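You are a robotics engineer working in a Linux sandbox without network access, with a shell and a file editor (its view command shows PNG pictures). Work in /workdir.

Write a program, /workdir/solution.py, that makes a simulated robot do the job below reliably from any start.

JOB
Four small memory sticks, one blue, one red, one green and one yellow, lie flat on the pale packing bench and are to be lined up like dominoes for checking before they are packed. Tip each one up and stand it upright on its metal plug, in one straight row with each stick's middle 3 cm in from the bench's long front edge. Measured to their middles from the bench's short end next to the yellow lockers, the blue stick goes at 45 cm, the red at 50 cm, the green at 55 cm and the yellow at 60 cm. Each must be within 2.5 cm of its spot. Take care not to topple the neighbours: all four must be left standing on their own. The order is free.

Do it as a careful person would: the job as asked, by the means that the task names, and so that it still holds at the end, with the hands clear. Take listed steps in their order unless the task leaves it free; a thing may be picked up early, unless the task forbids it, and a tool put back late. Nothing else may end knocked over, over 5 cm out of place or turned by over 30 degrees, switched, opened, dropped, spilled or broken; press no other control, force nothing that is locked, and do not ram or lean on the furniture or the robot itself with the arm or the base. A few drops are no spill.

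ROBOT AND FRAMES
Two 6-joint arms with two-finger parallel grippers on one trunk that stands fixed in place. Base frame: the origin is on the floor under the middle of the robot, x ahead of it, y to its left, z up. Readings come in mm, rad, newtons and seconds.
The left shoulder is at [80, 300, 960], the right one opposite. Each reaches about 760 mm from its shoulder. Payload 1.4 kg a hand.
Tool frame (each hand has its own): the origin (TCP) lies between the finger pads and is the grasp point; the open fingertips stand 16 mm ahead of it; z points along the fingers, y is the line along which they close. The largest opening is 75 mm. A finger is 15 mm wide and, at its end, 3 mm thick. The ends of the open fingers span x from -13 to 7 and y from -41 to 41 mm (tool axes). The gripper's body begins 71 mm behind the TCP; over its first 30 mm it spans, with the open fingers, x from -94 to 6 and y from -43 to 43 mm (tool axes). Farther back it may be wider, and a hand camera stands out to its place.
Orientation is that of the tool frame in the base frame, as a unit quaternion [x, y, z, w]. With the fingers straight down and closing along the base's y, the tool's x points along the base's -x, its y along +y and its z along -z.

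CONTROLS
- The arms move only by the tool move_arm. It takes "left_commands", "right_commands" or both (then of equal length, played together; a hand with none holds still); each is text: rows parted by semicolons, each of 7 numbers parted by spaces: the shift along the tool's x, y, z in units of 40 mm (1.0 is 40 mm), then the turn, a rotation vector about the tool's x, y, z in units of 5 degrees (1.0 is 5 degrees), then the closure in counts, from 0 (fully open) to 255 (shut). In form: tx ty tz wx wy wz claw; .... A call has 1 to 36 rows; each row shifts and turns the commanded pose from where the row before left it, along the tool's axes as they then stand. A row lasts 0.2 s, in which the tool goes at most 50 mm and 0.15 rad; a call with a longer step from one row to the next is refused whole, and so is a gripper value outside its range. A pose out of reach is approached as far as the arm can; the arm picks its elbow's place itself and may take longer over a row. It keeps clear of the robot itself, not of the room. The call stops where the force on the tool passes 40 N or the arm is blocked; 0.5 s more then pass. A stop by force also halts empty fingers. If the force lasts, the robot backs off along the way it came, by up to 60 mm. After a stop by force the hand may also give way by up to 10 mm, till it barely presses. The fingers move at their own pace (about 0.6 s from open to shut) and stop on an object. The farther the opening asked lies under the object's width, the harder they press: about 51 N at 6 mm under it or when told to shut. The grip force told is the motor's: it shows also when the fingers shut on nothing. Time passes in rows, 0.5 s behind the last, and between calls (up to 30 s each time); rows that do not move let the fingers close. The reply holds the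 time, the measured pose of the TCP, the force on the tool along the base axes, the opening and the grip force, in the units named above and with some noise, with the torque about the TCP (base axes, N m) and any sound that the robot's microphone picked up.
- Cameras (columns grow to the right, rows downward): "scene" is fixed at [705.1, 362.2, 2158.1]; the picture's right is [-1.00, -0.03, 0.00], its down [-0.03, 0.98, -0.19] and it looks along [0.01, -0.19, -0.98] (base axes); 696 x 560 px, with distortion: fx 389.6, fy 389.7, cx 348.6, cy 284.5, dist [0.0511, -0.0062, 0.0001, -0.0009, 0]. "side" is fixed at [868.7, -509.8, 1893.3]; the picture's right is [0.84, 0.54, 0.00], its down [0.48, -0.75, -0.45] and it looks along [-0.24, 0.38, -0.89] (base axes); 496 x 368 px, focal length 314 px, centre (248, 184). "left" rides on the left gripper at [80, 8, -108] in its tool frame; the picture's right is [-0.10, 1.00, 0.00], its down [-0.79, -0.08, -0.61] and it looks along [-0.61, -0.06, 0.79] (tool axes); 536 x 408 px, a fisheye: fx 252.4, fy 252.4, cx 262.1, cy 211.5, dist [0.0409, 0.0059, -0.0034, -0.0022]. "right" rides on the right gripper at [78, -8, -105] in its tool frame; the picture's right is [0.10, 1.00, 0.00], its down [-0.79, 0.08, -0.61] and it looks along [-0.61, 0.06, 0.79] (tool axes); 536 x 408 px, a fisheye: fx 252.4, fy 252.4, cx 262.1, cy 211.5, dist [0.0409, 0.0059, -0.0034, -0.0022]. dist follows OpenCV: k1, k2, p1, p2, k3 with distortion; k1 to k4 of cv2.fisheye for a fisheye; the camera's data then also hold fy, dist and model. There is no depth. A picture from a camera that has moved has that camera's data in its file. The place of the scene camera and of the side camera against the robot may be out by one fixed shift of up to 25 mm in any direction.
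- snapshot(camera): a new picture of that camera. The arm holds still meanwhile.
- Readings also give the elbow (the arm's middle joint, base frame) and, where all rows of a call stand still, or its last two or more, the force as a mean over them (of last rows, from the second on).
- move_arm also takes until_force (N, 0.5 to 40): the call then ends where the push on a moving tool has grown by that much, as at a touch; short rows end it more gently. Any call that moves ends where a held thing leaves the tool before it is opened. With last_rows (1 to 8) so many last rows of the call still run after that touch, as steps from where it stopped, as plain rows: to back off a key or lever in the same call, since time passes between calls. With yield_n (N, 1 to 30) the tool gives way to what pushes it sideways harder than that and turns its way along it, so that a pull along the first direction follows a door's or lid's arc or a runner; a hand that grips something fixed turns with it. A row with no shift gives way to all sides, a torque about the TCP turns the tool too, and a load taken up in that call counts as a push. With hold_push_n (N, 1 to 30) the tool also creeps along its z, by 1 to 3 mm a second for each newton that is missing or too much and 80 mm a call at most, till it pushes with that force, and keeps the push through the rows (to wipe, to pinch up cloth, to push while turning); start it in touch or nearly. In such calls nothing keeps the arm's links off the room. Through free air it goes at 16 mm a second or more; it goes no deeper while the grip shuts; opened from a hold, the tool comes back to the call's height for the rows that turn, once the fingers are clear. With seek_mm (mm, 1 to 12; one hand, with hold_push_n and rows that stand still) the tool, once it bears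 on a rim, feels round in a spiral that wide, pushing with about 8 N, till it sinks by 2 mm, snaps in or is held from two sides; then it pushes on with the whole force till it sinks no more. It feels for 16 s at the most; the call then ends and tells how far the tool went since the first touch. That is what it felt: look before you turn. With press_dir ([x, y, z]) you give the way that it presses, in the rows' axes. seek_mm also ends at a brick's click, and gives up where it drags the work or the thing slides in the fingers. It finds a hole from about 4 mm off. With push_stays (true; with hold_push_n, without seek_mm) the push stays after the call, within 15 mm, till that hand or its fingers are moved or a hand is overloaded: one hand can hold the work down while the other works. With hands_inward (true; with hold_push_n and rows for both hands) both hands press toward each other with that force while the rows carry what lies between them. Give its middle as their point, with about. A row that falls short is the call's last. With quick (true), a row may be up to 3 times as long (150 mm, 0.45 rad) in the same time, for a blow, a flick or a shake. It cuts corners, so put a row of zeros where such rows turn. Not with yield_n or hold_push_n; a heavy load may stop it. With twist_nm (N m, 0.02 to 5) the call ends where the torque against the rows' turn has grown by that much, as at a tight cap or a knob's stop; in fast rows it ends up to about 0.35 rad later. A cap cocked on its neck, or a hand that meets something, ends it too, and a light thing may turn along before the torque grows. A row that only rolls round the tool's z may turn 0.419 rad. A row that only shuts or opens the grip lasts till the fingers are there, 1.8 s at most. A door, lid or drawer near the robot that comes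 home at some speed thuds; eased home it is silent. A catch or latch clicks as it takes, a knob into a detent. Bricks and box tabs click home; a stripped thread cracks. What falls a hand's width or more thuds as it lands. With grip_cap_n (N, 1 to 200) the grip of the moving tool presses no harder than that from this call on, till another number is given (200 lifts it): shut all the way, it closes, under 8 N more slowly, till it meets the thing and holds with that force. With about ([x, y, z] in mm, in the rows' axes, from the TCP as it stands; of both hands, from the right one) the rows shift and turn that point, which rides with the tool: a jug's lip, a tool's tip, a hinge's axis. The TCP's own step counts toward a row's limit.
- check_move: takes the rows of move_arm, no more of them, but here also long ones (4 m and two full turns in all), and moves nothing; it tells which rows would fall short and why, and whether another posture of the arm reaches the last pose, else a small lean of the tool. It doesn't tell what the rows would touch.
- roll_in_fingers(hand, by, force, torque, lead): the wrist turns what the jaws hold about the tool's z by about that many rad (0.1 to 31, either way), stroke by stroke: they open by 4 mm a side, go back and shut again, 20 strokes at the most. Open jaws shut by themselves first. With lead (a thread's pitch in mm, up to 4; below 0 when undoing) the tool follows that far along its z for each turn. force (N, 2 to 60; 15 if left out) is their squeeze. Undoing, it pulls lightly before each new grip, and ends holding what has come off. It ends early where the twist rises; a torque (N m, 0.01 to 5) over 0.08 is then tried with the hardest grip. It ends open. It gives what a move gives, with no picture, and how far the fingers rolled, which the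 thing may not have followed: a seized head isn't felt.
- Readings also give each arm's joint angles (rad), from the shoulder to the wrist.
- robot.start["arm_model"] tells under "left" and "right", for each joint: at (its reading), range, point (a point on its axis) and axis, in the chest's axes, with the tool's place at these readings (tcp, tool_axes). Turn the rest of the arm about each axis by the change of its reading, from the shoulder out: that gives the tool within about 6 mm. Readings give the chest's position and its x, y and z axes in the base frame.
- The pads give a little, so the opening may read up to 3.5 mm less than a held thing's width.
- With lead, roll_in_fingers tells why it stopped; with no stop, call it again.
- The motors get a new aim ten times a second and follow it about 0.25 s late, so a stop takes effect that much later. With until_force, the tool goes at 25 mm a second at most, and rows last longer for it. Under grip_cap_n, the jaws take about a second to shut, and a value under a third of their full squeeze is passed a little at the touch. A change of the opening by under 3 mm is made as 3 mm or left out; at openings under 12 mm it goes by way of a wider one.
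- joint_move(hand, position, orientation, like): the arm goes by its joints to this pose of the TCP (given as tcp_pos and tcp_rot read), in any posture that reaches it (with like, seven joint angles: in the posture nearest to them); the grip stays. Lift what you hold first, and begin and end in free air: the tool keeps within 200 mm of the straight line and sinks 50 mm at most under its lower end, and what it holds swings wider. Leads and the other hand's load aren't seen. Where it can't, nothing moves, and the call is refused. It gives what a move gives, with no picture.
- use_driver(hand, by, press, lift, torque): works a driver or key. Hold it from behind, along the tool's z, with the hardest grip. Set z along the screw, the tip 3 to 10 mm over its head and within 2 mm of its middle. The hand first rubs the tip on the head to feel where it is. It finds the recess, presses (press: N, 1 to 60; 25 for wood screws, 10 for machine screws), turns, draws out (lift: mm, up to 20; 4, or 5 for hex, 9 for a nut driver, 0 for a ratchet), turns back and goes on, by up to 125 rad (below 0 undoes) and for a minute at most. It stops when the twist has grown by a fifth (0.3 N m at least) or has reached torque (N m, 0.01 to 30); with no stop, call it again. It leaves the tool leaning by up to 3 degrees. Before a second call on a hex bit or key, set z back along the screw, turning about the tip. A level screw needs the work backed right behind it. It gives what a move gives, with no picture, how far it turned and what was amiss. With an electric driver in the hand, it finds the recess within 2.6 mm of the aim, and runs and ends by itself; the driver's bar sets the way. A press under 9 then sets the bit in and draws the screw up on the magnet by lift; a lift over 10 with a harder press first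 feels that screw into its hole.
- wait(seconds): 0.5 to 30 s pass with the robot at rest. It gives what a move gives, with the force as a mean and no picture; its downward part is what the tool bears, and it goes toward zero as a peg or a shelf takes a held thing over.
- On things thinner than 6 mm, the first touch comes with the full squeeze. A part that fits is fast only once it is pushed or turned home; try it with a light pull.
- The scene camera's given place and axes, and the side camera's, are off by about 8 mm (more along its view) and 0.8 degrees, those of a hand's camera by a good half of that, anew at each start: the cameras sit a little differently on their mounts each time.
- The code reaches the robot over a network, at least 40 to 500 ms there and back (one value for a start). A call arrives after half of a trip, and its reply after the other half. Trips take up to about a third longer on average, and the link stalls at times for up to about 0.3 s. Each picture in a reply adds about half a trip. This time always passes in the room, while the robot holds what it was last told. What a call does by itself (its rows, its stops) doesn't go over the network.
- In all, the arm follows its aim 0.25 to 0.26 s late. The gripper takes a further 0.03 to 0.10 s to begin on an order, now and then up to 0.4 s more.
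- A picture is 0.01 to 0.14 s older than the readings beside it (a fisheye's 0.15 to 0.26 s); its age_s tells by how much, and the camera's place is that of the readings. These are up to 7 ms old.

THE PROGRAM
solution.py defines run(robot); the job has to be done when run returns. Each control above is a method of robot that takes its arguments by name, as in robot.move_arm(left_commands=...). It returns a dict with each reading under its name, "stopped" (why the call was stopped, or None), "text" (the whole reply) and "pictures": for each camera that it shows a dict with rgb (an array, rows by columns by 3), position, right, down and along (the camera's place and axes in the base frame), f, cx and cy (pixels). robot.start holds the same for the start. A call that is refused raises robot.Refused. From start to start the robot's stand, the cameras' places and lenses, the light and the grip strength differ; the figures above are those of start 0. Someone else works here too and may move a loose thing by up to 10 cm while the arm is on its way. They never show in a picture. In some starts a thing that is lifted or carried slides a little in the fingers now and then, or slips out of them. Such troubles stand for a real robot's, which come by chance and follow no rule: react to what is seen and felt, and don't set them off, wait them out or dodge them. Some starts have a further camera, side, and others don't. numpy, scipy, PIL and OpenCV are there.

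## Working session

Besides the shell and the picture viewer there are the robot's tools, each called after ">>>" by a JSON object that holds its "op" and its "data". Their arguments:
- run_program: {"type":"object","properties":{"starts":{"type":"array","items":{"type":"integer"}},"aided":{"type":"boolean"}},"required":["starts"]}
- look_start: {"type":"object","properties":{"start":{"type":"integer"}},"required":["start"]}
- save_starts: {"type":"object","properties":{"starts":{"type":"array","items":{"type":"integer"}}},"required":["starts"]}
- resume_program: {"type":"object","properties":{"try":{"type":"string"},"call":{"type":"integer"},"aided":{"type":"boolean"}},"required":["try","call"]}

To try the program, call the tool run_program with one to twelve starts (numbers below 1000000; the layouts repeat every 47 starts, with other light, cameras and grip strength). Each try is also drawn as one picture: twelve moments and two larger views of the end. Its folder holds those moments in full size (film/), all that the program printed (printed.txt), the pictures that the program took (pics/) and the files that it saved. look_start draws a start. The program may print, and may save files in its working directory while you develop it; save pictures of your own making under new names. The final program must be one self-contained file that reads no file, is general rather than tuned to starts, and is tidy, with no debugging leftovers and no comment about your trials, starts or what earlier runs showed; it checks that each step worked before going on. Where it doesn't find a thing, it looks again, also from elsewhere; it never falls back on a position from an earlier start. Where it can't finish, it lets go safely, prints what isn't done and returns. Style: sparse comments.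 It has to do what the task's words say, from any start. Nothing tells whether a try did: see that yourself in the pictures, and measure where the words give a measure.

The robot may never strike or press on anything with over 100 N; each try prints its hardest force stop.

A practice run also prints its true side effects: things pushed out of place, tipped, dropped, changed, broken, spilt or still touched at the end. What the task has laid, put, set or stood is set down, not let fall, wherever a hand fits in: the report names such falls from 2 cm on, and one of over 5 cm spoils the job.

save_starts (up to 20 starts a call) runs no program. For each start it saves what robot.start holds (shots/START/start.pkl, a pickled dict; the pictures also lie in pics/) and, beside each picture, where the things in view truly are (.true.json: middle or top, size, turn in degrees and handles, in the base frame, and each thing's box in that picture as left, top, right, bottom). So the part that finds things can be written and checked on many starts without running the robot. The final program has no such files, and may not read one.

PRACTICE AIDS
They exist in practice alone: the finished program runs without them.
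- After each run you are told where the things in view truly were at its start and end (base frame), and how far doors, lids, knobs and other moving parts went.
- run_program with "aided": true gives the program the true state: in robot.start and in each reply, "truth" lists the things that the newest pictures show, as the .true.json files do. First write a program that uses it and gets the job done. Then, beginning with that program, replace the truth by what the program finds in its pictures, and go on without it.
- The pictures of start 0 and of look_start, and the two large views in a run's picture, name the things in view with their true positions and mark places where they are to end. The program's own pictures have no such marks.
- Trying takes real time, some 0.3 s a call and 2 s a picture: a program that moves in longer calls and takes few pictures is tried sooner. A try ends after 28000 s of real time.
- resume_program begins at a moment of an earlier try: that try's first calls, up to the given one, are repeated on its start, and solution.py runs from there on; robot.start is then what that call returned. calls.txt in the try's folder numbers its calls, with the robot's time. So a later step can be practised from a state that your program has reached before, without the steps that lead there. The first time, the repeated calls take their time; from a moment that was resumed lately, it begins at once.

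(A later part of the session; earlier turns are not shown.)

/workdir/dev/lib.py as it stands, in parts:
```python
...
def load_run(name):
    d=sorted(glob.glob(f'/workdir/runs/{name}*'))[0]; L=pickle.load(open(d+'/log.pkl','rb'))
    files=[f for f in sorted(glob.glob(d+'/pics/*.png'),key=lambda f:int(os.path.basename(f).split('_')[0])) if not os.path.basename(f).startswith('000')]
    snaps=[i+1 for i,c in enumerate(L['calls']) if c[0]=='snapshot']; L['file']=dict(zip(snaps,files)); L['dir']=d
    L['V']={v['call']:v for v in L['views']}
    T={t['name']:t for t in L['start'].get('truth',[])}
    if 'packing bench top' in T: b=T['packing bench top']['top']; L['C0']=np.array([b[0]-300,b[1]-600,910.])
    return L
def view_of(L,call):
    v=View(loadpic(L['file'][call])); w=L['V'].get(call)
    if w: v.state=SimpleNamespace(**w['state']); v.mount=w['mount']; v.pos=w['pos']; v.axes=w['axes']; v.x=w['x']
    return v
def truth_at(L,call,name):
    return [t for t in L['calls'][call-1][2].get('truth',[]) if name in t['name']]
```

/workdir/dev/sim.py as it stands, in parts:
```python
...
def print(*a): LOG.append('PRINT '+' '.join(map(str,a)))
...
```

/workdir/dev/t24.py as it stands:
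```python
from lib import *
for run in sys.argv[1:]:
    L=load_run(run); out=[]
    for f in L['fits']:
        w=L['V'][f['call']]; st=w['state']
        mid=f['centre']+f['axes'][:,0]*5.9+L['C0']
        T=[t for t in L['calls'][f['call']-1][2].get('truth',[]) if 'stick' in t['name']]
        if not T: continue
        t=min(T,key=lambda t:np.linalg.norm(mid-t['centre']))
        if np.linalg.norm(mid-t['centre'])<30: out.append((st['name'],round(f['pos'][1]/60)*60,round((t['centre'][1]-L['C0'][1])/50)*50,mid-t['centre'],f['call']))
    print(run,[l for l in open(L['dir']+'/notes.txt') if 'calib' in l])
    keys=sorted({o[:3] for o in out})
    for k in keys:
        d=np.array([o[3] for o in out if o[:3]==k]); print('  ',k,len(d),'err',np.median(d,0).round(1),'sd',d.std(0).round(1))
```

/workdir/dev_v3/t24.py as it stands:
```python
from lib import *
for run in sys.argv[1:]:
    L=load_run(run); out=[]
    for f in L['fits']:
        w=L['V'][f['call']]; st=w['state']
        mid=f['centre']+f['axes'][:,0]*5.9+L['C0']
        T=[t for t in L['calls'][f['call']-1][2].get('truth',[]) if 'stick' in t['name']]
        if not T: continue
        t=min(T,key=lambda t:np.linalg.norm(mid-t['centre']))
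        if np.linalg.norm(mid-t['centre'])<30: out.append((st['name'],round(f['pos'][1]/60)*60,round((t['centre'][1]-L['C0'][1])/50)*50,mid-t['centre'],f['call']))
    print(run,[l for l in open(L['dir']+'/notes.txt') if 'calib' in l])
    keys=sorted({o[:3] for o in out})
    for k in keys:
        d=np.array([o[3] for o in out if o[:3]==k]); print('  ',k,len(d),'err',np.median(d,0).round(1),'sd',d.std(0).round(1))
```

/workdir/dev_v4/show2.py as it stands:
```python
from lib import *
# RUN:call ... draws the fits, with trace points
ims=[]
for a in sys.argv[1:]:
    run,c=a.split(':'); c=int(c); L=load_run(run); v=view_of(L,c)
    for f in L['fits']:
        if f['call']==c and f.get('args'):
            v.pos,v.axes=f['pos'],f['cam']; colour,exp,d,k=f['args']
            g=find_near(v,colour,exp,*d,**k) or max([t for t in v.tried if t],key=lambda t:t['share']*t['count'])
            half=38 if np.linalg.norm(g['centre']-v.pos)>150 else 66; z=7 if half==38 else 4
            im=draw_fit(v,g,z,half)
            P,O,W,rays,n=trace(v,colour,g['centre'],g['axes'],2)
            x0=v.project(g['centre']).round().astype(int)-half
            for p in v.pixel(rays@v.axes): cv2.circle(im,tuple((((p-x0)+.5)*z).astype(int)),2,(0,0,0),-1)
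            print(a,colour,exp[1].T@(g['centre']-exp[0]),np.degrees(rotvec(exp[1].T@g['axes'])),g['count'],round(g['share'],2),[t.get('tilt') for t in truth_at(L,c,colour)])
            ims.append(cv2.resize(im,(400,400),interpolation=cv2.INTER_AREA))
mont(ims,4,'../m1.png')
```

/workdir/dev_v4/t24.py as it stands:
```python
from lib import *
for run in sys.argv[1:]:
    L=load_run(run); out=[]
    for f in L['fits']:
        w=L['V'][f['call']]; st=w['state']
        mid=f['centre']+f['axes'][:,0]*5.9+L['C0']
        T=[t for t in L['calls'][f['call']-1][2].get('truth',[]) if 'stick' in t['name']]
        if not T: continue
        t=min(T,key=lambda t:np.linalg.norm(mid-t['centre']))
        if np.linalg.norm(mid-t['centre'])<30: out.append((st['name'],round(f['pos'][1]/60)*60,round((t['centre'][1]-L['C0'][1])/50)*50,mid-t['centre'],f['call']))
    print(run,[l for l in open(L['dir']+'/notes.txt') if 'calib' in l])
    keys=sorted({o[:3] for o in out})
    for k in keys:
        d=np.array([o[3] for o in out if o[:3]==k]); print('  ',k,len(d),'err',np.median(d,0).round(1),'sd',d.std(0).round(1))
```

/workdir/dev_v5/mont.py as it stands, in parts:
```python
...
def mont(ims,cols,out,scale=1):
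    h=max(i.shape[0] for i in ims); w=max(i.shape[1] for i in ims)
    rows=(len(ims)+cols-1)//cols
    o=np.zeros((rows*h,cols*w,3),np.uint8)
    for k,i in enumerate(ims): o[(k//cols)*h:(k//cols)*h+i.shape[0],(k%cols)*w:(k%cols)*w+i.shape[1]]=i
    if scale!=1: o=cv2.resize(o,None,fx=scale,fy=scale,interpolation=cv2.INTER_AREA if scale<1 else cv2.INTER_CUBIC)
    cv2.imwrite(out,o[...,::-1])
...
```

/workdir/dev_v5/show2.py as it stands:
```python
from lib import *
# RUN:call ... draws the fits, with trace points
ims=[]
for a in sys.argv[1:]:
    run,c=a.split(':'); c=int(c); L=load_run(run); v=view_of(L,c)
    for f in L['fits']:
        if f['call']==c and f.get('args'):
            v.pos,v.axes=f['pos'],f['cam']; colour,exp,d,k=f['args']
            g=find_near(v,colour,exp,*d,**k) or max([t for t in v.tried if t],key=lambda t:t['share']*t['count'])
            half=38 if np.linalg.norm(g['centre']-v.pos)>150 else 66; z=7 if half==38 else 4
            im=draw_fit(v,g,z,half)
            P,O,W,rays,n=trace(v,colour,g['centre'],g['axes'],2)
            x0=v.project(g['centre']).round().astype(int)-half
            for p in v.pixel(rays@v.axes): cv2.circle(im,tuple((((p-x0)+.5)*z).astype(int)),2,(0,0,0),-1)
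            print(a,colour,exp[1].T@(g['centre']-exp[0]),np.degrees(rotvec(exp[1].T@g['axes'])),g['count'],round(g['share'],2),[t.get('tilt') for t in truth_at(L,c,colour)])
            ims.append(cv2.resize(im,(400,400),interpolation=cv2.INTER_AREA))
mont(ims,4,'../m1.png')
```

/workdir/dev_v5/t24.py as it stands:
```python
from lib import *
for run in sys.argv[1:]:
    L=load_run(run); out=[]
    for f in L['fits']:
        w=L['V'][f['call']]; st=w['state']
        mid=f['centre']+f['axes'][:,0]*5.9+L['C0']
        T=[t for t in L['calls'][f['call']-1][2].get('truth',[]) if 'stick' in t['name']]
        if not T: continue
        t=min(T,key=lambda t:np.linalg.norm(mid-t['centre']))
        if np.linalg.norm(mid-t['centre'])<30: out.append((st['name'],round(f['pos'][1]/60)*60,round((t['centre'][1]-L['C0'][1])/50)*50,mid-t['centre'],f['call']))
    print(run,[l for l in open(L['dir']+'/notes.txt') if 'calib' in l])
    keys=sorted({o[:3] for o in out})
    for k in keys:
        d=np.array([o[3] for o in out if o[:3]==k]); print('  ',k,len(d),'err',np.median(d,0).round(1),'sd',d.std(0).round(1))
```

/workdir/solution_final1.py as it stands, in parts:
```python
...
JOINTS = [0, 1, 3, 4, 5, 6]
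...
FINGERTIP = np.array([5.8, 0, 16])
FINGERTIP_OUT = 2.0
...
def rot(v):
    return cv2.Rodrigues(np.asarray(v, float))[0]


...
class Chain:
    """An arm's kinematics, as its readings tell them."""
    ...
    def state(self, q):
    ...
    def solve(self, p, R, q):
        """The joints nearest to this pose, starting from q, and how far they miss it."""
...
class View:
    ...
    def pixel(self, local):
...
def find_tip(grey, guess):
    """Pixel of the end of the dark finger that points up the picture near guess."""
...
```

```bash
cd /workdir/dev; awk '$1>=95 && $1<=135' ../runs/019_start104/notes.txt | cut -c1-200; tail -2 ../runs/019_start104/notes.txt; python t24.py 019_start104
```

```text
95    moving [ 0.4 -0.4 -0.5]
97   look right rims [True, True] moved [-0.   0.1  0. ]
97   green rests 2 [ 59.9 202.1   3.6] yaw 199.7
97   grasp off [-26.4  -0.1 -45.1]
98    right go [ 39.9 194.7  33. ] miss [-0.6 -0.  -0.4] [ 0.2 -0.1  0.2] tries 0
99   look right rims [True, True] moved [ 0.  -0.1  0. ]
99   green rests 2 [ 59.4 205.    3.4] yaw 200.0
99   grasp off [ -5.3  -3.1 -16.6]
100    right go [ 43.6 198.9  16.8] miss [-0.3 -0.5  0.3] [-0.1  0.  -0. ] tries 0
101    moving [0.2 0.9 0.5]
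103    moving [0.3 0.4 0.6]
105   look right rims [True, True] moved [ 0. -0.  0.]
105   green rests 2 [ 59.3 205.5   3.4] yaw 200.1
105   grasp off [-0.4 -0.4 -0.2]
106   width 17.0 held [-7.4  0.  20.3]
107    right go [ 44.7 198.7  36.6] miss [ 1.  -0.3 -2.1] [-0.   0.1  0. ] tries -1
107 == green ['green', 'red', 'blue']
107   meeting [ 60 290  38] [-0.7 -0.7 -0.3] ease 12.4
107   travel right way 0 needed 15
109    right go [ 49.3 274.7  47.7] miss [2.1 0.2 1.7] [ 0.2 -0.5 -0.1] tries 1
110   look right rims [True, False] moved [ 0.3 -0.  -0. ]
110   travel left way 0 needed 15
111    left go [ 67.6 353.4  61.5] miss [1.2 0.3 1.7] [-0.2 -0.7  0.2] tries -1
112   look left rims [True, True] moved [-0.2 -0.2  0.3]
112   green near: (array([-0.7,  1. , -2.4]), array([ 0.3, -0.5,  0. ]), 60, 0.71) [0.71, 0.7, 0.71, 0.71, 0.71]
112   grasp off [ 0.7  4.6 50.5]
113    left go [ 70.8 325.7  50.4] miss [-0.6  0.3  1.6] [-0.1 -0.2  0.1] tries 0
114   look left rims [True, True] moved [-0.1  0.  -0.1]
114   green near: (array([5.8, 7.3, 1.7]), array([-0.6, -0.1, -0.1]), 61, 0.66) [0.66, 0.65]
114   grasp off [ 1.3  0.1 26.2]
118    left go [ 72.7 301.4  35.4] miss [ 0.2  0.7 -7.6] [0.3 1.1 0.1] tries 2
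119   look left rims [True, False] moved [-0.1 -0.1 -0.2]
119   green near: (array([-4.9,  7. ,  2.9]), array([ 0.2,  1. , -0.2]), 64, 0.77) [0.45, 0.77]
119   grasp off [ -9.2 -10.8   0.4]
120 STOPPED stopped in row 3 (left hand): the force on the tool passed its limit at 40 N (the readings are from after the stop); the commanded pose is now the measured one
120 TROUBLE the left arm was held up (stopped in row 3 (left hand): the force on the tool passed its limit at 40 N (the readings are from after the stop); the commanded pose is now the measured one)
120 == green ['green', 'red', 'blue']
123    left go [ 63.5 348.   58.2] miss [ 2.1 -0.1 11.8] [-0.3 -1.5  0.3] tries -1
123 == green ['green', 'red', 'blue']
123   meeting [ 60 330  38] [-0.7 -0.7 -0.3] ease 12.4
123   travel left way 0 needed 15
124    left go [-31.5 505.3 125.7] miss [-1.8  0.8  5.9] [-0.2 -1.2  0.1] tries -1
124   travel right way 0 needed 15
128    right go [ 44.5 314.1  40.3] miss [-2.7 -0.5 -5.7] [-0.4  1.   0.1] tries 2
129   look right rims [True, False] moved [ 0. -0.  0.]
129   travel left way 0 needed 15
130    left go [ 64.1 393.   65.6] miss [ 2.6  0.2 14.7] [-0.1 -2.4  0.4] tries -1
131   look left rims [True, True] moved [ 0.1 -0.   0.2]
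131   green near: (array([ 2.1,  1.9, -3.4]), array([-0.1, -0.5, -0. ]), 71, 0.87) [0.87, 0.87, 0.87, 0.87, 0.87]
131   grasp off [ 7.  17.4 55.2]
134    left go [ 63.6 364.6  38.2] miss [-0.7  0.9 -0.6] [-0.1 -0.4  0.2] tries 2
135   look left rims [True, False] moved [0.1 0.  0. ]
135   green near: (array([1.2, 0.5, 1.6]), array([-0.7, -0.3, -0. ]), 68, 0.69) [0.69, 0.68]
135   grasp off [ 0.4 -2.2 21.5]
388 calib [-0.1 -0.2  0.7 -1.3 -0.7  3.4] [ 4.1  4.7 -4.8] [-533.4  347.1 -907.5] res [0.6 1.6 2.8 6.1] drag [ -1.6 -21.1  -4.1 -10.  -10.   -5.3   5.7   2.4  11.6   1.    3.3   3. ]
388 calib [ 0.6  1.1 -0.6  4.   1.6  2. ] [-2.7  2.8  6.9] [-517.5  357.6 -910.1] res [ 0.5  1.3  2.2 10.1] drag [ -6.   -4.2 -12.   -1.  -10.   -5.2   0.6  21.7   1.2  10.    1.    6.7]
019_start104 ['388 calib [-0.1 -0.2  0.7 -1.3 -0.7  3.4] [ 4.1  4.7 -4.8] [-533.4  347.1 -907.5] res [0.6 1.6 2.8 6.1] drag [ -1.6 -21.1  -4.1 -10.  -10.   -5.3   5.7   2.4  11.6   1.    3.3   3. ]\n', '388 calib [ 0.6  1.1 -0.6  4.   1.6  2. ] [-2.7  2.8  6.9] [-517.5  357.6 -910.1] res [ 0.5  1.3  2.2 10.1] drag [ -6.   -4.2 -12.   -1.  -10.   -5.2   0.6  21.7   1.2  10.    1.    6.7]\n']
   ('left', 360, 300) 1 err [ 8.  -2.1  0.8] sd [0. 0. 0.]
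   ('left', 420, 100) 1 err [ 2.2 -7.1 -3.5] sd [0. 0. 0.]
   ('left', 420, 150) 1 err [ 0.7 -3.4 -1.8] sd [0. 0. 0.]
   ('left', 420, 200) 1 err [ 1.2 -4.3 -2.6] sd [0. 0. 0.]
   ('left', 420, 250) 2 err [-0.4 -0.1 -0.3] sd [1.2 0.1 0.7]
   ('left', 420, 300) 22 err [ 0.7  1.4 -2.3] sd [2.1 2.5 1.1]
   ('left', 480, 300) 6 err [-0.9  3.5 -2.8] sd [1.5 1.4 1.1]
   ('left', 480, 450) 4 err [ 0.7  1.9 -1.6] sd [0.7 0.5 0.7]
   ('left', 480, 500) 4 err [ 0.4  2.8 -2. ] sd [0.6 1.  1. ]
   ('left', 540, 450) 1 err [ 3.5  2.7 -2.5] sd [0. 0. 0.]
   ('left', 540, 500) 1 err [ 0.3  5.7 -0.5] sd [0. 0. 0.]
   ('left', 540, 550) 5 err [ 2.2  4.4 -1.3] sd [1.4 0.7 1.1]
   ('left', 540, 600) 1 err [-0.7  5.  -0.5] sd [0. 0. 0.]
   ('left', 600, 600) 4 err [ 3.3  4.9 -3.8] sd [0.6 0.7 0.8]
   ('right', 60, 100) 5 err [ 0.5  4.3 -1.2] sd [0.5 1.1 0.1]
   ('right', 60, 150) 1 err [ 1.8  1.7 -1.3] sd [0. 0. 0.]
   ('right', 120, 100) 2 err [ 1.3  1.2 -0.2] sd [1.5 0.3 1.5]
   ('right', 120, 150) 6 err [ 0.5  4.3 -0.9] sd [0.6 1.8 0.9]
   ('right', 120, 200) 4 err [-0.9  0.8  0.9] sd [1.5 1.7 1.4]
   ('right', 120, 250) 2 err [-4.3 -1.3  3. ] sd [3.  1.9 1.3]
   ('right', 180, 100) 1 err [-1.7  2.4  1.7] sd [0. 0. 0.]
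   ('right', 180, 150) 1 err [-0.3  1.6  0.6] sd [0. 0. 0.]
   ('right', 180, 200) 2 err [-0.8  3.   0.5] sd [0.6 1.4 1.2]
   ('right', 180, 250) 4 err [0.6 2.  0.5] sd [1.9 1.5 0.8]
   ('right', 240, 450) 2 err [-0.3  4.9  2.1] sd [0.  0.3 0.1]
   ('right', 300, 500) 2 err [-0.7  6.3  3.1] sd [0.8 0.8 0.8]
   ('right', 300, 550) 2 err [-0.3  6.6  3.9] sd [0.1 0.4 0. ]
   ('right', 360, 600) 2 err [-0.4  7.5  4.7] sd [0.5 0.1 0.1]
```

```bash
cd /workdir/dev; python - <<'EOF'
from lib import *
L=load_run('019_start104')
for c in range(110,125):
    n,kw,r=L['calls'][c-1]
    if 'left_tcp_pos' in r: print(c,n,list(kw),'L',r['left_tcp_pos'],r['left_force'],r['left_gripper_width'],'R',r.get('right_tcp_pos'),r.get('right_force'),r.get('right_gripper_width'),[(t['centre'],t.get('tilt')) for t in truth_at(L,c,'green')])
print(L['calls'][119][2]['text']); print(L['calls'][119][2].keys()); print(L['calls'][119][1])
for c in range(228,240):
    n,kw,r=L['calls'][c-1]
    if 'left_tcp_pos' in r: print(c,n,list(kw),'L',r['left_tcp_pos'],r['left_force'],r['left_gripper_width'],'R',r.get('right_tcp_pos'),r.get('right_force'),r.get('right_gripper_width'))
EOF
awk '$1>=222 && $1<=240' ../runs/019_start104/notes.txt | cut -c1-200; python show2.py 019_start104:112 019_start104:114 019_start104:119 019_start104:135; cp ../m1.png ../m2.png
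python - <<'EOF'
from lib import *
L=load_run('019_start52'); ims=[]
for c in (11,13,15):
    v=view_of(L,c); grey=v.rgb.astype(np.float32).mean(2); print(c,v.x[6:12]*[1,1,1,57,57,57])
    tips = FINGERTIP + np.outer([-1, 1], [0, v.state.width / 2 + FINGERTIP_OUT, 0])
    px=v.pixel((tips-v.mount[0])@v.mount[1])
    for g in px:
        s=find_tip(grey,g); print('   ',g,s); x,y=np.round(g).astype(int)
        im=cv2.resize(v.rgb[y-40:y+40,x-40:x+40],None,fx=4,fy=4,interpolation=cv2.INTER_CUBIC)
        cv2.circle(im,(162,162),3,(0,255,0),-1)
        if s is not None: cv2.circle(im,tuple(((s-[x-40,y-40]+.5)*4).astype(int)),3,(255,0,0),-1)
        ims.append(im)
mont(ims,6,'../m1.png')
EOF
```

```text
111 move_arm ['left_commands'] L [588.7, -1.3, 986.9] [-11.1, 1.8, -0.5] 31.8 R [583.4, -75.6, 955.5] [2.1, 0.5, -0.5] 17.0 [([589.0, -69.0, 948.0], 74)]
113 move_arm ['left_commands'] L [592.0, -28.7, 976.0] [-10.1, 3.6, 0.0] 31.8 R [583.4, -75.5, 955.6] [1.7, -0.2, -0.5] 17.0 [([589.0, -69.0, 948.0], 74)]
115 move_arm ['left_commands'] L [595.5, -53.9, 981.6] [-12.3, 4.1, 0.8] 32.2 R [583.1, -75.8, 955.4] [1.6, 0.9, 0.2] 17.0 [([588.0, -69.0, 948.0], 74)]
116 move_arm ['left_commands'] L [595.9, -53.9, 966.3] [5.0, -1.3, 0.3] 31.8 R [583.0, -75.9, 955.2] [2.3, 0.6, -1.1] 17.0 [([588.0, -69.0, 948.0], 74)]
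117 move_arm ['left_commands'] L [595.7, -54.1, 972.5] [2.7, 0.2, -1.2] 31.8 R [582.7, -76.0, 955.0] [2.1, -0.2, 0.0] 17.0 [([588.0, -69.0, 948.0], 74)]
118 move_arm ['left_commands'] L [594.5, -53.3, 961.7] [7.5, -2.1, -1.0] 31.8 R [582.7, -76.0, 955.1] [2.0, 0.2, 0.2] 17.0 [([588.0, -69.0, 948.0], 74)]
120 move_arm ['left_commands'] L [584.9, -54.2, 954.4] [0.7, -0.4, -2.6] 31.8 R [574.6, -79.2, 945.4] [-2.7, -1.5, -1.6] 17.0 [([579.0, -72.0, 938.0], 76)]
121 wait ['seconds'] L [586.5, -54.1, 958.8] [7.2, -3.5, 0.5] 31.8 R [575.2, -79.0, 946.0] [-2.8, -0.4, -1.5] 17.0 [([580.0, -72.0, 938.0], 76)]
122 move_arm ['left_commands'] L [586.5, -54.1, 958.8] [9.1, -3.1, 0.0] 31.8 R [575.3, -79.0, 946.1] [-2.0, -0.6, -1.5] 17.0 [([580.0, -72.0, 938.0], 76)]
123 move_arm ['left_commands'] L [584.9, -6.0, 983.0] [11.7, -2.6, 0.6] 31.8 R [577.1, -77.6, 947.6] [-2.2, -0.5, -2.2] 17.0 [([582.0, -70.0, 940.0], 76)]
124 move_arm ['left_commands'] L [494.4, 146.0, 1053.0] [4.9, -1.3, 2.0] 31.8 R [577.3, -77.6, 948.0] [-1.5, -0.8, -1.9] 17.0 [([582.0, -70.0, 940.0], 76)]
time_s: 185.2
left_tcp_pos: [584.9, -54.2, 954.4]
left_tcp_rot: [0.034, 0.784, -0.615, 0.073]
left_force: [0.7, -0.4, -2.6]
left_wrist_torque: [0.08, -0.02, 0.0]
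left_gripper_width: 31.8
left_grip_force: 0.0
left_joint angles: [0.332, 1.278, 0.0, 0.525, 0.312, 0.466, 0.913]
left_elbow: [318.0, 211.0, 1036.1]
right_tcp_pos: [574.6, -79.2, 945.4]
right_tcp_rot: [-0.361, 0.849, 0.201, 0.329]
right_force: [-2.7, -1.5, -1.6]
right_wrist_torque: [-0.05, 0.05, -0.05]
right_gripper_width: 17.0
right_grip_force: 52.9
right_joint angles: [0.302, 0.71, 0.0, 1.138, 0.614, 1.126, -0.342]
right_elbow: [244.0, -243.0, 1160.0]
left joints allow a turn about the tool's z of: [2.967, -1.047]
chest position: [0.2, -0.0, 959.9]
chest axes: [[1.0, 0.0, -0.0001], [0.0, 1.0, 0.0], [0.0001, 0.0, 1.0]]
stops so far: 1, the hardest at 40 N
stopped in row 3 (left hand): the force on the tool passed its limit at 40 N (the readings are from after the stop); the commanded pose is now the measured one
dict_keys(['stopped', 'text', 'time_s', 'left_tcp_pos', 'left_tcp_rot', 'left_force', 'left_wrist_torque', 'left_gripper_width', 'left_grip_force', 'left_joint angles', 'left_elbow', 'right_tcp_pos', 'right_tcp_rot', 'right_force', 'right_wrist_torque', 'right_gripper_width', 'right_grip_force', 'right_joint angles', 'right_elbow', "left joints allow a turn about the tool's z of", 'chest position', 'chest axes', 'stops so far', 'stopped in row 3 (left hand)', 'truth', 'pictures'])
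{'left_commands': '0.01732 0.38631 0.09647 -0.19392 0.08047 -0.29442 150;-0.09747 -0.11654 0.01033 -0.00613 -0.14045 0.20000 150;-0.11037 -0.29959 -0.05156 0.13038 -0.16516 0.33418 150'}
229 wait ['seconds'] L [589.7, -50.6, 961.7] [4.3, -0.8, 0.4] 31.8 R [580.5, -81.4, 948.8] [1.5, -1.2, -0.9] 17.0
231 move_arm ['left_commands'] L [593.0, -59.7, 975.8] [-15.8, 5.3, -0.4] 31.8 R [580.4, -81.3, 949.0] [1.0, 0.6, -0.6] 17.0
232 move_arm ['left_commands'] L [594.1, -59.1, 971.2] [9.5, -2.7, 0.8] 31.8 R [582.1, -80.2, 951.2] [0.6, 0.8, -1.2] 17.0
233 move_arm ['left_commands'] L [593.9, -59.3, 962.8] [9.1, -3.2, 1.4] 31.8 R [582.1, -80.1, 951.2] [1.3, -0.9, -0.3] 17.0
234 move_arm ['left_commands'] L [593.1, -59.6, 970.5] [-2.3, 1.8, 0.4] 31.8 R [582.1, -80.0, 951.3] [1.5, -0.1, -0.7] 17.0
236 move_arm ['left_commands'] L [591.9, -57.1, 959.9] [-3.3, 0.5, -0.8] 31.8 R [577.2, -81.3, 946.5] [-2.0, -0.4, -1.6] 17.0
237 wait ['seconds'] L [590.8, -56.7, 951.1] [9.2, -2.4, -1.4] 31.8 R [577.3, -81.3, 946.6] [-3.5, -1.2, -1.0] 17.0
238 move_arm ['left_commands'] L [590.8, -56.7, 951.1] [9.7, -3.2, -0.7] 31.8 R [577.4, -81.3, 946.7] [-4.2, -1.7, -1.1] 17.0
239 move_arm ['left_commands'] L [587.9, -9.2, 971.1] [11.0, -3.8, 1.4] 31.8 R [577.5, -81.2, 946.9] [-3.3, -0.6, -0.9] 17.0
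222   look left rims [True, True] moved [0. 0. 0.]
222   red near: (array([2.2, 2.1, 1.1]), array([ 0.5, -0.2,  0. ]), 90, 0.92) [0.92, 0.92]
222   grasp off [ 3.4  7.7 24.5]
225    left go [ 68.9 303.9  37.4] miss [1.  1.2 0.9] [-0.1 -0.6  0.1] tries 2
226    moving [1.4 0.3 0.7]
228    moving [ 0.8 -0.1  0.6]
230   look left rims [True, False] moved [-0. -0. -0.]
230   red near: (array([4.5, 8.3, 2.4]), array([-0.7, -0.3, -0.4]), 104, 0.98) [0.98, 0.98]
230   grasp off [-1.7 -3.2 10. ]
234    left go [ 71.5 294.6  44.5] miss [0.6 1.4 8. ] [-0.  -0.9  0.1] tries 2
235   look left rims [True, False] moved [-0.  -0.  -0.1]
235   red near: (array([-6.7,  5.3,  3.1]), array([ 0.6,  0.6, -0. ]), 104, 0.95) [0.65, 0.95]
235   grasp off [-7.   4.1  3.1]
236 STOPPED stopped in row 3 (left hand): the force on the tool passed its limit at 40 N (the readings are from after the stop); the commanded pose is now the measured one
236 TROUBLE the left arm was held up (stopped in row 3 (left hand): the force on the tool passed its limit at 40 N (the readings are from after the stop); the commanded pose is now the measured one)
236 == red ['red', 'blue']
239    left go [ 65.9 345.   46.3] miss [ 1.7 -0.5  7. ] [ 0.5 -0.9  0.8] tries -1
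239 == red ['red', 'blue']
239   meeting [ 60 330  38] [-0.7 -0.7 -0.3] ease 12.4
239   travel left way 0 needed 15
240    left go [-33.3 503.4 121.5] miss [-3.4 -1.5  1.5] [ 0.2 -0.5  0.6] tries -1
240   travel right way 0 needed 15
019_start104:112 green [-0.7   1.   -2.44] [ 0.33 -0.55  0.01] 60 0.71 [74]
019_start104:114 green [5.82 7.32 1.65] [-0.55 -0.06 -0.1 ] 61 0.66 [74]
019_start104:119 green [-4.95  6.99  2.89] [ 0.22  1.04 -0.16] 64 0.77 [74]
019_start104:135 green [1.24 0.47 1.62] [-0.66 -0.32 -0.01] 68 0.69 [75]
11 [-0.    0.    0.    0.   -0.02  0.06]
    [194.78 187.96] [195.23 193.38]
    [329.35 176.66] [290.44 194.88]
13 [ 25.76  13.56 -35.    -0.22   0.61  -0.42]
    [194.82 188.33] [195.19 193.12]
    [329.79 176.98] [327.73 182.88]
15 [ 26.21  13.68 -34.55  -0.18   0.36  -0.39]
    [194.65 188.54] [195.26 193.38]
    [329.21 177.06] [327.76 182.88]
```

View /workdir/m1.png

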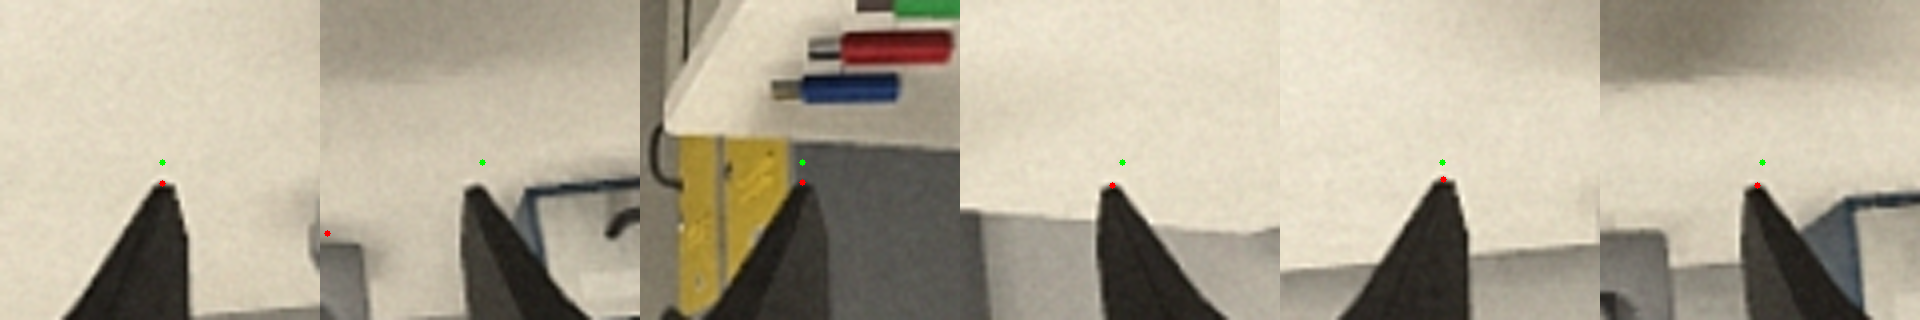

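View /workdir/m2.png

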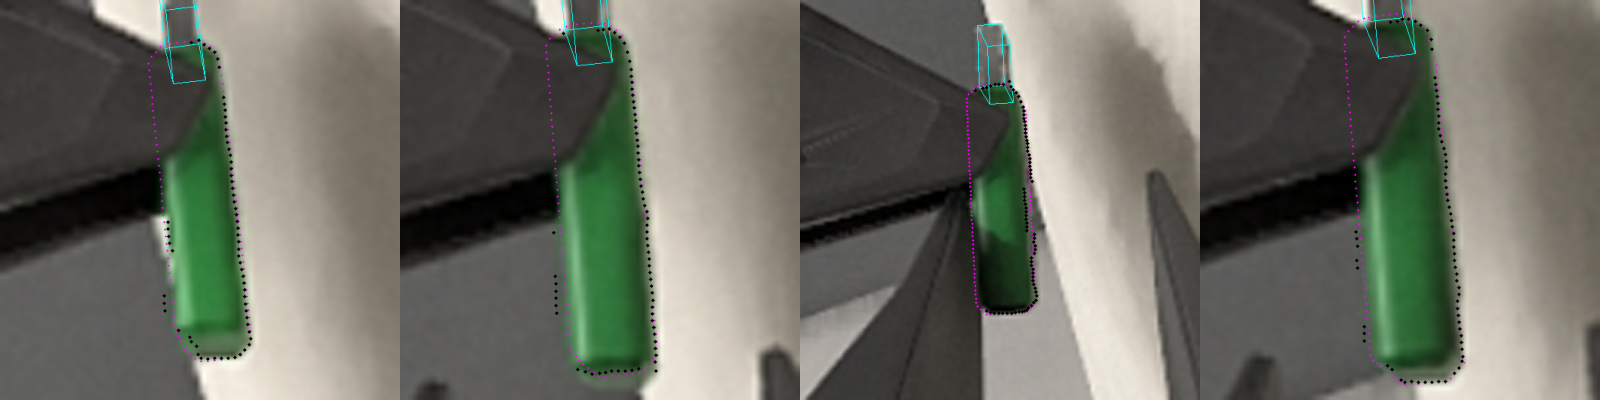

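```bash
cd /workdir/dev; cat > t35.py <<'EOF'
from lib import *
def aims_of(L,hand):
    st=L['start']; ch=Chain(st,hand); p=np.array(st[hand+'_tcp_pos'],float); R=Rot.from_quat(st[hand+'_tcp_rot']).as_matrix(); q=ch.at; out={}
    for i,(n,kw,r) in enumerate(L['calls']):
        if hand+'_tcp_pos' not in r: continue
        rows=[]
        if hand+'_commands' in kw:
            for row in kw[hand+'_commands'].split(';'):
                v=np.array(row.split(),float); p=p+R@v[:3]*40; R=R@rot(np.radians(v[3:6]*5)); q=ch.solve(p,R,q)[0]; rows.append((p,q))
        pm=np.array(r[hand+'_tcp_pos']); Rm=Rot.from_quat(r[hand+'_tcp_rot']).as_matrix()
        qm=ch.solve(pm,Rm,np.array(r[hand+'_joint angles'])[JOINTS])[0]
        if r['stopped'] and hand+'_commands' in kw: p,R=pm,Rm
        out[i+1]=dict(name=n,rows=rows,p=p,q=q,pm=pm,qm=qm)
    return out
if __name__=='__main__':
    L=load_run(sys.argv[1]); A=aims_of(L,sys.argv[2]); last=None
    for c,a in A.items():
        if int(sys.argv[3])<=c<=int(sys.argv[4]) and (a['rows'] or a['name']=='wait'):
            print(c,a['name'][:4],len(a['rows']),'meas',a['pm'],'aim-meas',(a['p']-a['pm']).round(1),'joints aim-meas',((a['q']-a['qm'])*1e3).round(1),'moved',((a['qm']-last['qm'])*1e3).round(1))
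            if len(sys.argv)>5:
                for p,q in a['rows']: print('        row',p.round(1),((q-last['qm'])*1e3).round(1))
        last=a
EOF
python t35.py 019_start104 left 111 120 1; python t35.py 019_start104 left 9 135
```

```text
111 move 21 meas [588.7  -1.3 986.9] aim-meas [-0.3  0.4 -4.6] joints aim-meas [ -1.2  14.6 -12.1  12.9  -7.    0.4] moved [-152.7  962.3 -988.4   54.2 -925.6  939.7]
        row [ 495.3   89.1 1041.2] [ -6.4  12.8  -4.1   3.  -12.6  12.6]
        row [ 497.1   88.4 1040.1] [-13.3  25.9 -18.7  11.7 -29.5  24.8]
        row [ 499.6   85.9 1038.4] [-21.4  48.1 -43.   24.5 -57.3  44.5]
        row [ 503.    82.5 1036.2] [-32.3  78.6 -76.1  41.3 -95.3  71.4]
        row [ 507.3   78.3 1033.4] [ -45.4  117.4 -117.8   61.1 -142.4  104.5]
        row [ 512.4   73.3 1030.2] [ -59.8  164.1 -167.3   83.  -197.5  143.3]
        row [ 518.1   67.7 1026.5] [ -74.9  218.1 -223.8  105.7 -259.1  187. ]
        row [ 524.3   61.6 1022.5] [ -89.9  278.5 -286.6  128.1 -325.6  235.1]
        row [ 531.    55.1 1018.2] [-104.1  344.4 -354.5  149.2 -395.3  287. ]
        row [ 537.8   48.4 1013.8] [-117.   414.4 -426.6  167.7 -466.3  342.7]
        row [ 544.7   41.6 1009.3] [-128.   487.1 -501.4  182.4 -537.   401.7]
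        row [ 551.6   34.9 1004.9] [-137.   560.9 -577.4  192.2 -605.5  464.1]
        row [ 558.2   28.4 1000.6] [-143.9  633.9 -652.9  196.  -670.3  529.5]
        row [565.2  22.1 997.1] [-148.9  704.2 -725.6  187.4 -729.9  597.3]
        row [571.5  16.4 993.8] [-152.1  769.9 -793.4  171.8 -783.1  666.3]
        row [576.5  11.4 990.5] [-153.9  829.2 -854.1  154.6 -828.9  734.6]
        row [580.7   7.2 987.6] [-154.7  880.2 -905.6  132.5 -866.5  799.2]
        row [584.1   3.9 985.3] [-154.8  921.5 -946.7  108.6 -895.7  856.2]
        row [586.5   1.3 983.7] [-154.4  952.  -976.5   87.2 -916.4  901.3]
        row [588.   -0.3 982.6] [-154.   970.7 -994.5   72.3 -928.6  930.3]
        row [588.4  -0.9 982.3] [ -153.8   976.9 -1000.5    67.1  -932.7   940.1]
113 move 5 meas [592.  -28.7 976. ] aim-meas [ 0.9 -2.8 -5.7] joints aim-meas [  4.4  22.  -25.2  11.    5.2  -0.7] moved [ 43.3  79.6 -88.2 -48.4  25.9  74. ]
        row [589.5  -6.4 981.8] [  8.4  17.6 -12.9  -9.    6.7  10.5]
        row [590.6 -13.3 978.5] [ 19.4  38.7 -36.2 -19.8  14.5  28.4]
        row [591.7 -21.9 974.7] [ 32.8  66.9 -69.5 -30.1  22.3  49.9]
        row [592.6 -28.9 971.5] [  43.6   92.  -101.2  -35.4   28.6   66.8]
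        row [592.9 -31.5 970.3] [  47.7  101.6 -113.4  -37.4   31.1   73.2]
115 move 5 meas [595.5 -53.9 981.6] aim-meas [ -1.8  -2.3 -17.3] joints aim-meas [  5.2  30.  -13.   33.1   9.3   2.2] moved [  39.2   89.5 -180.2   31.6   32.    37.7]
        row [591.8 -33.4 970.5] [  8.   18.2 -18.3   8.    9.1   7.1]
        row [592.3 -39.7 968.7] [ 18.2  41.4 -56.7  18.2  18.1  16.5]
        row [593.  -47.5 966.6] [  30.7   73.9 -112.    35.1   29.1   27.9]
        row [593.5 -53.8 964.9] [  40.6  105.2 -167.2   54.4   37.9   36.7]
        row [593.7 -56.2 964.3] [  44.4  119.5 -193.2   64.6   41.2   39.9]
116 move 3 meas [595.9 -53.9 966.3] aim-meas [-1.3 -1.1 -2.7] joints aim-meas [ 2.7 -3.  11.6  1.7  3.4 -1.5] moved [  0.4  33.6 -24.5  31.8   6.5  -1.7]
        row [594.8 -54.4 971. ] [ 1.4 15.4 -0.5 12.4  2.9 -1. ]
        row [594.8 -54.8 966.8] [ 2.5 24.9 -9.5 25.7  7.7 -2.6]
        row [594.6 -55.  963.6] [  3.   30.6 -12.9  33.5   9.8  -3.3]
117 move 3 meas [595.7 -54.1 972.5] aim-meas [-2.8 -0.7  2.7] joints aim-meas [  2.1 -17.2  24.3  -5.9  -5.1  -2.1] moved [ 0.2 -7.9 -3.1 -1.  -2.3  2.4]
        row [594.5 -54.3 972.3] [  1.2 -15.5  10.1  -1.1  -1.5  -0.3]
        row [593.4 -54.6 974.2] [  1.9 -21.6  16.9  -4.3  -5.5  -0.1]
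        row [592.9 -54.8 975.2] [  2.3 -25.1  21.1  -6.9  -7.4   0.3]
118 move 3 meas [594.5 -53.3 961.7] aim-meas [-1.1 -1.3 13. ] joints aim-meas [  2.6 -26.1   9.7  -9.4  -0.5  -6. ] moved [-0.7  8.9 14.6  4.9 -0.8  0.7]
        row [594.5 -54.4 972.2] [ 1.1 -6.5 12.  -0.3 -0.1 -1.8]
        row [593.7 -54.5 975.3] [  1.7 -15.7  19.2  -2.   -1.   -4.4]
        row [593.4 -54.6 974.7] [  2.  -17.2  24.3  -4.4  -1.3  -5.3]
120 move 3 meas [584.9 -54.2 954.4] aim-meas [0. 0. 0.] joints aim-meas [   1.1   86.6 -264.4  110.    63.7  -30.1] moved [  2.7  -1.1  39.  -11.7 -44.2  16.9]
        row [596.5 -54.5 959. ] [   1.4   53.1 -103.4   61.3    3.7  -12.6]
        row [599.5 -55.9 964.1] [   2.9   99.6 -216.2  111.3   14.9  -15.5]
        row [601.1 -56.8 976.9] [   3.8   85.5 -225.4   98.4   19.5  -13.2]
9 move 10 meas [ 537.8  206.2 1070.5] aim-meas [-0.5 -0.4 -3.6] joints aim-meas [2.2 5.6 2.3 3.3 3.9 1.5] moved [ 230.7  570.1 -703.2   51.1  132.9  189.9]
10 wait 0 meas [ 537.8  206.1 1070.4] aim-meas [-0.5 -0.3 -3.5] joints aim-meas [2.  5.7 1.6 3.8 3.8 1.3] moved [ 0.2 -0.1  0.7 -0.5  0.1  0.2]
12 move 17 meas [ 533.8  -14.5 1058.5] aim-meas [-1.3 -3.  -3.9] joints aim-meas [ 5.1  7.2  0.2  0.3 -2.  -0.6] moved [ 295.1  166.4 -109.5 -250.  -459.2 -537.3]
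14 move 16 meas [562.5 163.1 997.4] aim-meas [-0.7  2.6  5. ] joints aim-meas [ -2.8 -10.7  -1.5   6.8   5.8   3.1] moved [-199.4 -366.9  857.5 -583.2  539.1  536.4]
16 wait 0 meas [562.5 163.4 997.4] aim-meas [-0.7  2.3  5. ] joints aim-meas [ -2.1 -10.3  -2.1   7.    6.3   3.5] moved [-0.7 -0.4  0.5 -0.2 -0.5 -0.4]
27 wait 0 meas [562.4 163.8 997.7] aim-meas [-0.6  1.9  4.7] joints aim-meas [-1.4 -9.4 -2.1  6.1  6.   2.1] moved [ 0. -0.  0. -0. -0.  0.]
31 wait 0 meas [562.4 164.  997.8] aim-meas [-0.6  1.7  4.6] joints aim-meas [-1.  -9.1 -2.1  5.9  6.3  2.4] moved [-0.2 -0.2 -0.2  0.3 -0.2 -0.1]
33 wait 0 meas [562.4 164.  997.8] aim-meas [-0.6  1.7  4.6] joints aim-meas [-1.  -9.1 -2.1  5.9  6.3  2.4] moved [0. 0. 0. 0. 0. 0.]
43 move 23 meas [590.7  43.6 985.1] aim-meas [-2.8 -2.9 -7.2] joints aim-meas [  4.8  11.7  10.3 -10.  -12.7   9.3] moved [ -147.    714.5  -801.9   108.3 -1391.6   482.3]
45 move 7 meas [585.3  12.9 952.2] aim-meas [-0.8 -3.   5. ] joints aim-meas [ 5.9 -7.9 -7.5 12.5  7.4 -3.4] moved [  52.5   22.9  128.9 -242.2   16.7  146.9]
46 move 3 meas [584.7  12.5 958.1] aim-meas [-0.  -2.2 13.5] joints aim-meas [  4.4 -25.3  -1.6   1.8   9.1  -3. ] moved [  0.9  -5.5 -13.4  19.7  -2.9  -8. ]
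47 move 3 meas [585.7  12.2 959.9] aim-meas [-0.5 -1.5 10.6] joints aim-meas [  3.2 -22.3   3.4   0.9   6.7  -1.3] moved [ 0.3 -2.8 -0.3 -6.   3.9  2. ]
48 move 3 meas [584.2  12.4 960. ] aim-meas [-0.1 -1.3  9.9] joints aim-meas [  2.6 -17.7  -1.3  -1.2   3.1  -4. ] moved [ 0.3 -4.6  5.4  9.5  0.3  0.1]
50 move 4 meas [584.   -7.1 962.6] aim-meas [-0.7 -2.7 -6.4] joints aim-meas [  5.4   3.9  13.4 -11.8  10.3   4.3] moved [ 35.2  18.7 -54.8  23.1  42.3  22.4]
52 move 3 meas [588.6 -13.7 961.7] aim-meas [-1.3 -1.7 -6.4] joints aim-meas [ 3.4  8.8  5.  -3.9 -0.2 -0.8] moved [  8.4  33.1 -44.9 -28.5  -1.   15.1]
53 move 3 meas [588.4 -12.9 956.8] aim-meas [-0.8  0.   2.1] joints aim-meas [ 0.5 -6.4  1.9  7.5  1.1 -5.5] moved [-1.1  3.5  9.6 -5.   0.3 -2.1]
54 move 3 meas [588.2 -13.  957.2] aim-meas [-0.5 -0.6  9.3] joints aim-meas [  1.6 -19.3   4.1  -0.1   2.8  -3.2] moved [ 0.1  3.5 -9.2 10.1 -2.3 -1.5]
56 move 3 meas [586.1 -11.  955.5] aim-meas [ 1.4  0.1 10.1] joints aim-meas [ -0.1 -17.2  -3.1  -1.3   5.9  -6.7] moved [ -1.4 -12.8  16.5  28.1  11.8  -3.9]
57 move 3 meas [588.  -11.5 960.8] aim-meas [-0.1 -0.6  8.3] joints aim-meas [  1.4 -16.9   3.5  -3.8   3.   -4.4] moved [ -0.1  -0.3 -13.8  -6.2  -1.7  -2.3]
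59 wait 0 meas [588.2 -11.5 961.1] aim-meas [-0.3 -0.6  8. ] joints aim-meas [  1.4 -17.3   5.6  -4.7   2.9  -2.3] moved [-0.   0.4 -2.1  0.9  0.2 -2.1]
61 move 2 meas [588.6 -11.5 961.3] aim-meas [-0.7 -0.6  7.8] joints aim-meas [  1.5 -15.4   1.3   3.8   2.1  -0.9] moved [-0.1 -1.9  4.4 -8.5  0.8 -1.5]
66 move 29 meas [568.6 243.2 997. ] aim-meas [-0.1  1.  -7.4] joints aim-meas [ 0.4 10.1  9.3 -8.5  4.6 -8.8] moved [-129.2 -839.7  908.1  -25.4 1201.1 -764.1]
68 wait 0 meas [567.5 243.3 994.9] aim-meas [ 1.   0.9 -5.3] joints aim-meas [-0.3 10.3  3.7 -7.8  2.5 -8.8] moved [ 0.8 -0.2  5.6 -0.8  2.1 -0. ]
70 move 4 meas [550.7 242.1 986.3] aim-meas [-0.9 -0.7  5.6] joints aim-meas [  4.9 -16.5  10.6 -12.4   8.6  -4. ] moved [  7.3 -53.2  99.2 -41.4   1.1   0.3]
72 wait 0 meas [549.9 242.3 985.6] aim-meas [-0.1 -0.9  6.3] joints aim-meas [  5.1 -14.    4.7  -8.9   8.8  -3.9] moved [-0.2 -2.5  5.9 -3.4 -0.2 -0.1]
76 move 3 meas [549.8 242.4 983.7] aim-meas [-0.1 -0.4 -3.9] joints aim-meas [ 1.6  7.6  0.9 -0.3  2.1 -0.2] moved [ -1.3   0.3   9.3 -12.4  -2.6  -0.2]
77 move 3 meas [549.6 243.  981.2] aim-meas [ 0.3 -0.9 -5.1] joints aim-meas [ 2.4 10.6  1.7 -3.4  2.6  1.2] moved [ 0.2  2.8  4.8 -4.6  3.5 -1.4]
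78 move 3 meas [549.6 242.5 980.3] aim-meas [ 0.1 -1.3 -6.4] joints aim-meas [ 1.7 11.5  5.3 -7.5 -2.8  0.1] moved [ 0.6  0.9  2.6 -3.6 -0.4  3. ]
79 move 3 meas [549.6 243.1 978.3] aim-meas [ 0.2 -1.3 -6.4] joints aim-meas [ 1.7 11.7  5.1 -7.6 -3.4 -2.7] moved [-0.7  1.7  6.1 -7.6  1.2 -1.3]
80 move 3 meas [549.8 242.1 976.9] aim-meas [-0.1 -1.1 -7. ] joints aim-meas [ 2.9 11.7  7.4 -9.3  2.   0.2] moved [-0.5  2.   3.4 -5.9 -7.5 -1.2]
81 move 3 meas [550.1 242.3 975.1] aim-meas [-0.3 -0.1 -7.1] joints aim-meas [  2.1  10.6   9.7 -10.9   5.4   1. ] moved [ 1.3  3.   3.4 -6.1  5.5  0.8]
82 move 3 meas [551.5 241.8 974.8] aim-meas [-1.7  0.2 -8.9] joints aim-meas [ 0.6 10.6 11.6 -5.5  1.  -0.3] moved [  0.2   2.    3.7 -13.   -1.1   0.3]
83 move 3 meas [552.5 242.3 974.8] aim-meas [ -2.7   0.1 -10.8] joints aim-meas [ 1.4 13.5  9.9  2.2  2.1 -1. ] moved [ -1.1  -0.8   7.3 -15.4   0.7   0.3]
84 move 3 meas [553.1 241.4 975.5] aim-meas [-0.9  0.6 -4.2] joints aim-meas [-0.7  5.   4.8 -0.8  0.9  0.6] moved [ 1.3 -1.1  3.  -8.2 -1.2 -0.7]
87 move 2 meas [553.1 241.8 975.3] aim-meas [-0.9  0.2 -4. ] joints aim-meas [ 0.4  4.2  6.2 -3.1  2.   1.1] moved [-1.1  0.8 -1.4  2.3 -1.  -0.5]
88 move 10 meas [ 507.5  241.2 1014.7] aim-meas [-3.7 -0.1  0.1] joints aim-meas [  3.6 -12.6  11.2   3.6   7.5   7.5] moved [  19.3 -200.4   73.1  123.6   12.5    8. ]
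91 move 10 meas [ 494.4   90.4 1044.8] aim-meas [-0.1 -2.9  0. ] joints aim-meas [  6.1   8.1 -13.7  12.2  -0.7  -8.5] moved [ 235.2   71.3 -147.2   10.5 -295.9 -222.4]
94 wait 0 meas [ 493.7   89.6 1044.8] aim-meas [ 0.6 -2.1  0. ] joints aim-meas [  3.3   8.1 -12.2   8.5  -1.4  -3.4] moved [-0.1  0.3 -0.8  0.5 -0.1 -0.1]
96 wait 0 meas [ 493.7   89.5 1045. ] aim-meas [ 0.6 -2.  -0.2] joints aim-meas [  3.1   8.  -11.3   7.7  -1.6  -3.5] moved [ 0.3  0.1 -0.9  0.8  0.2  0.1]
102 wait 0 meas [ 493.9   89.3 1045.2] aim-meas [ 0.4 -1.8 -0.4] joints aim-meas [  3.3   8.3 -12.6  11.2  -0.9  -6.2] moved [ 0.3  0.1 -0.1 -0.   0.2  0.1]
104 wait 0 meas [ 493.9   89.2 1045.3] aim-meas [ 0.4 -1.7 -0.5] joints aim-meas [  3.1   8.2 -12.1  10.8  -1.1  -6.3] moved [ 0.3  0.1 -0.5  0.4  0.2  0.1]
111 move 21 meas [588.7  -1.3 986.9] aim-meas [-0.3  0.4 -4.6] joints aim-meas [ -1.2  14.6 -12.1  12.9  -7.    0.4] moved [-152.7  962.3 -988.4   54.2 -925.6  939.7]
113 move 5 meas [592.  -28.7 976. ] aim-meas [ 0.9 -2.8 -5.7] joints aim-meas [  4.4  22.  -25.2  11.    5.2  -0.7] moved [ 43.3  79.6 -88.2 -48.4  25.9  74. ]
115 move 5 meas [595.5 -53.9 981.6] aim-meas [ -1.8  -2.3 -17.3] joints aim-meas [  5.2  30.  -13.   33.1   9.3   2.2] moved [  39.2   89.5 -180.2   31.6   32.    37.7]
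116 move 3 meas [595.9 -53.9 966.3] aim-meas [-1.3 -1.1 -2.7] joints aim-meas [ 2.7 -3.  11.6  1.7  3.4 -1.5] moved [  0.4  33.6 -24.5  31.8   6.5  -1.7]
117 move 3 meas [595.7 -54.1 972.5] aim-meas [-2.8 -0.7  2.7] joints aim-meas [  2.1 -17.2  24.3  -5.9  -5.1  -2.1] moved [ 0.2 -7.9 -3.1 -1.  -2.3  2.4]
118 move 3 meas [594.5 -53.3 961.7] aim-meas [-1.1 -1.3 13. ] joints aim-meas [  2.6 -26.1   9.7  -9.4  -0.5  -6. ] moved [-0.7  8.9 14.6  4.9 -0.8  0.7]
120 move 3 meas [584.9 -54.2 954.4] aim-meas [0. 0. 0.] joints aim-meas [   1.1   86.6 -264.4  110.    63.7  -30.1] moved [  2.7  -1.1  39.  -11.7 -44.2  16.9]
121 wait 0 meas [586.5 -54.1 958.8] aim-meas [-1.6 -0.1 -4.4] joints aim-meas [   2.    80.7 -237.9   99.5   62.8  -28.1] moved [ -0.9   5.9 -26.5  10.5   0.9  -2. ]
122 move 2 meas [586.5 -54.1 958.8] aim-meas [-1.6 -0.1 -4.4] joints aim-meas [  0.9  -6.1  26.8 -10.8  -0.9   2.1] moved [ 0. -0.  0. -0.  0.  0.]
123 move 7 meas [584.9  -6.  983. ] aim-meas [-3.3  1.8 -7.1] joints aim-meas [ -2.1  -0.   22.8   5.6 -10.2  -6.4] moved [ -77.9 -158.8  198.7   27.2  -56.6 -104. ]
124 move 22 meas [ 494.4  146.  1053. ] aim-meas [ 0.1 -1.1 -3.4] joints aim-meas [ 2.9 10.1 -5.9  8.6  1.5 -3.4] moved [   83.5 -1066.   1046.3    18.7  1136.3  -850. ]
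130 move 21 meas [585.5  39.  989.9] aim-meas [ -2.7  -1.4 -17.8] joints aim-meas [  2.2  33.1   4.2   3.5 -14.4   6. ] moved [ -160.5   945.9  -867.9   -33.2 -1154.4   744.2]
132 move 7 meas [587.2  10.  975.1] aim-meas [ -1.1  -2.7 -17.2] joints aim-meas [ 5.1 32.1 -5.8 12.4  4.2  3.6] moved [  48.8   50.2   -8.4 -116.5   26.4   96.8]
133 move 3 meas [586.8  10.5 971.7] aim-meas [ -2.6  -1.7 -15.4] joints aim-meas [ 3.5 26.2  1.6  9.2 -4.5  1. ] moved [-0.7  5.7 -2.2 11.1  0.1 -1.2]
134 move 3 meas [585.   10.6 962.8] aim-meas [-1.5 -2.  -7.7] joints aim-meas [  3.7  24.5 -23.4  29.6  -5.2  -0.1] moved [  0.5   1.9  29.  -20.2   0.4   2.6]
```

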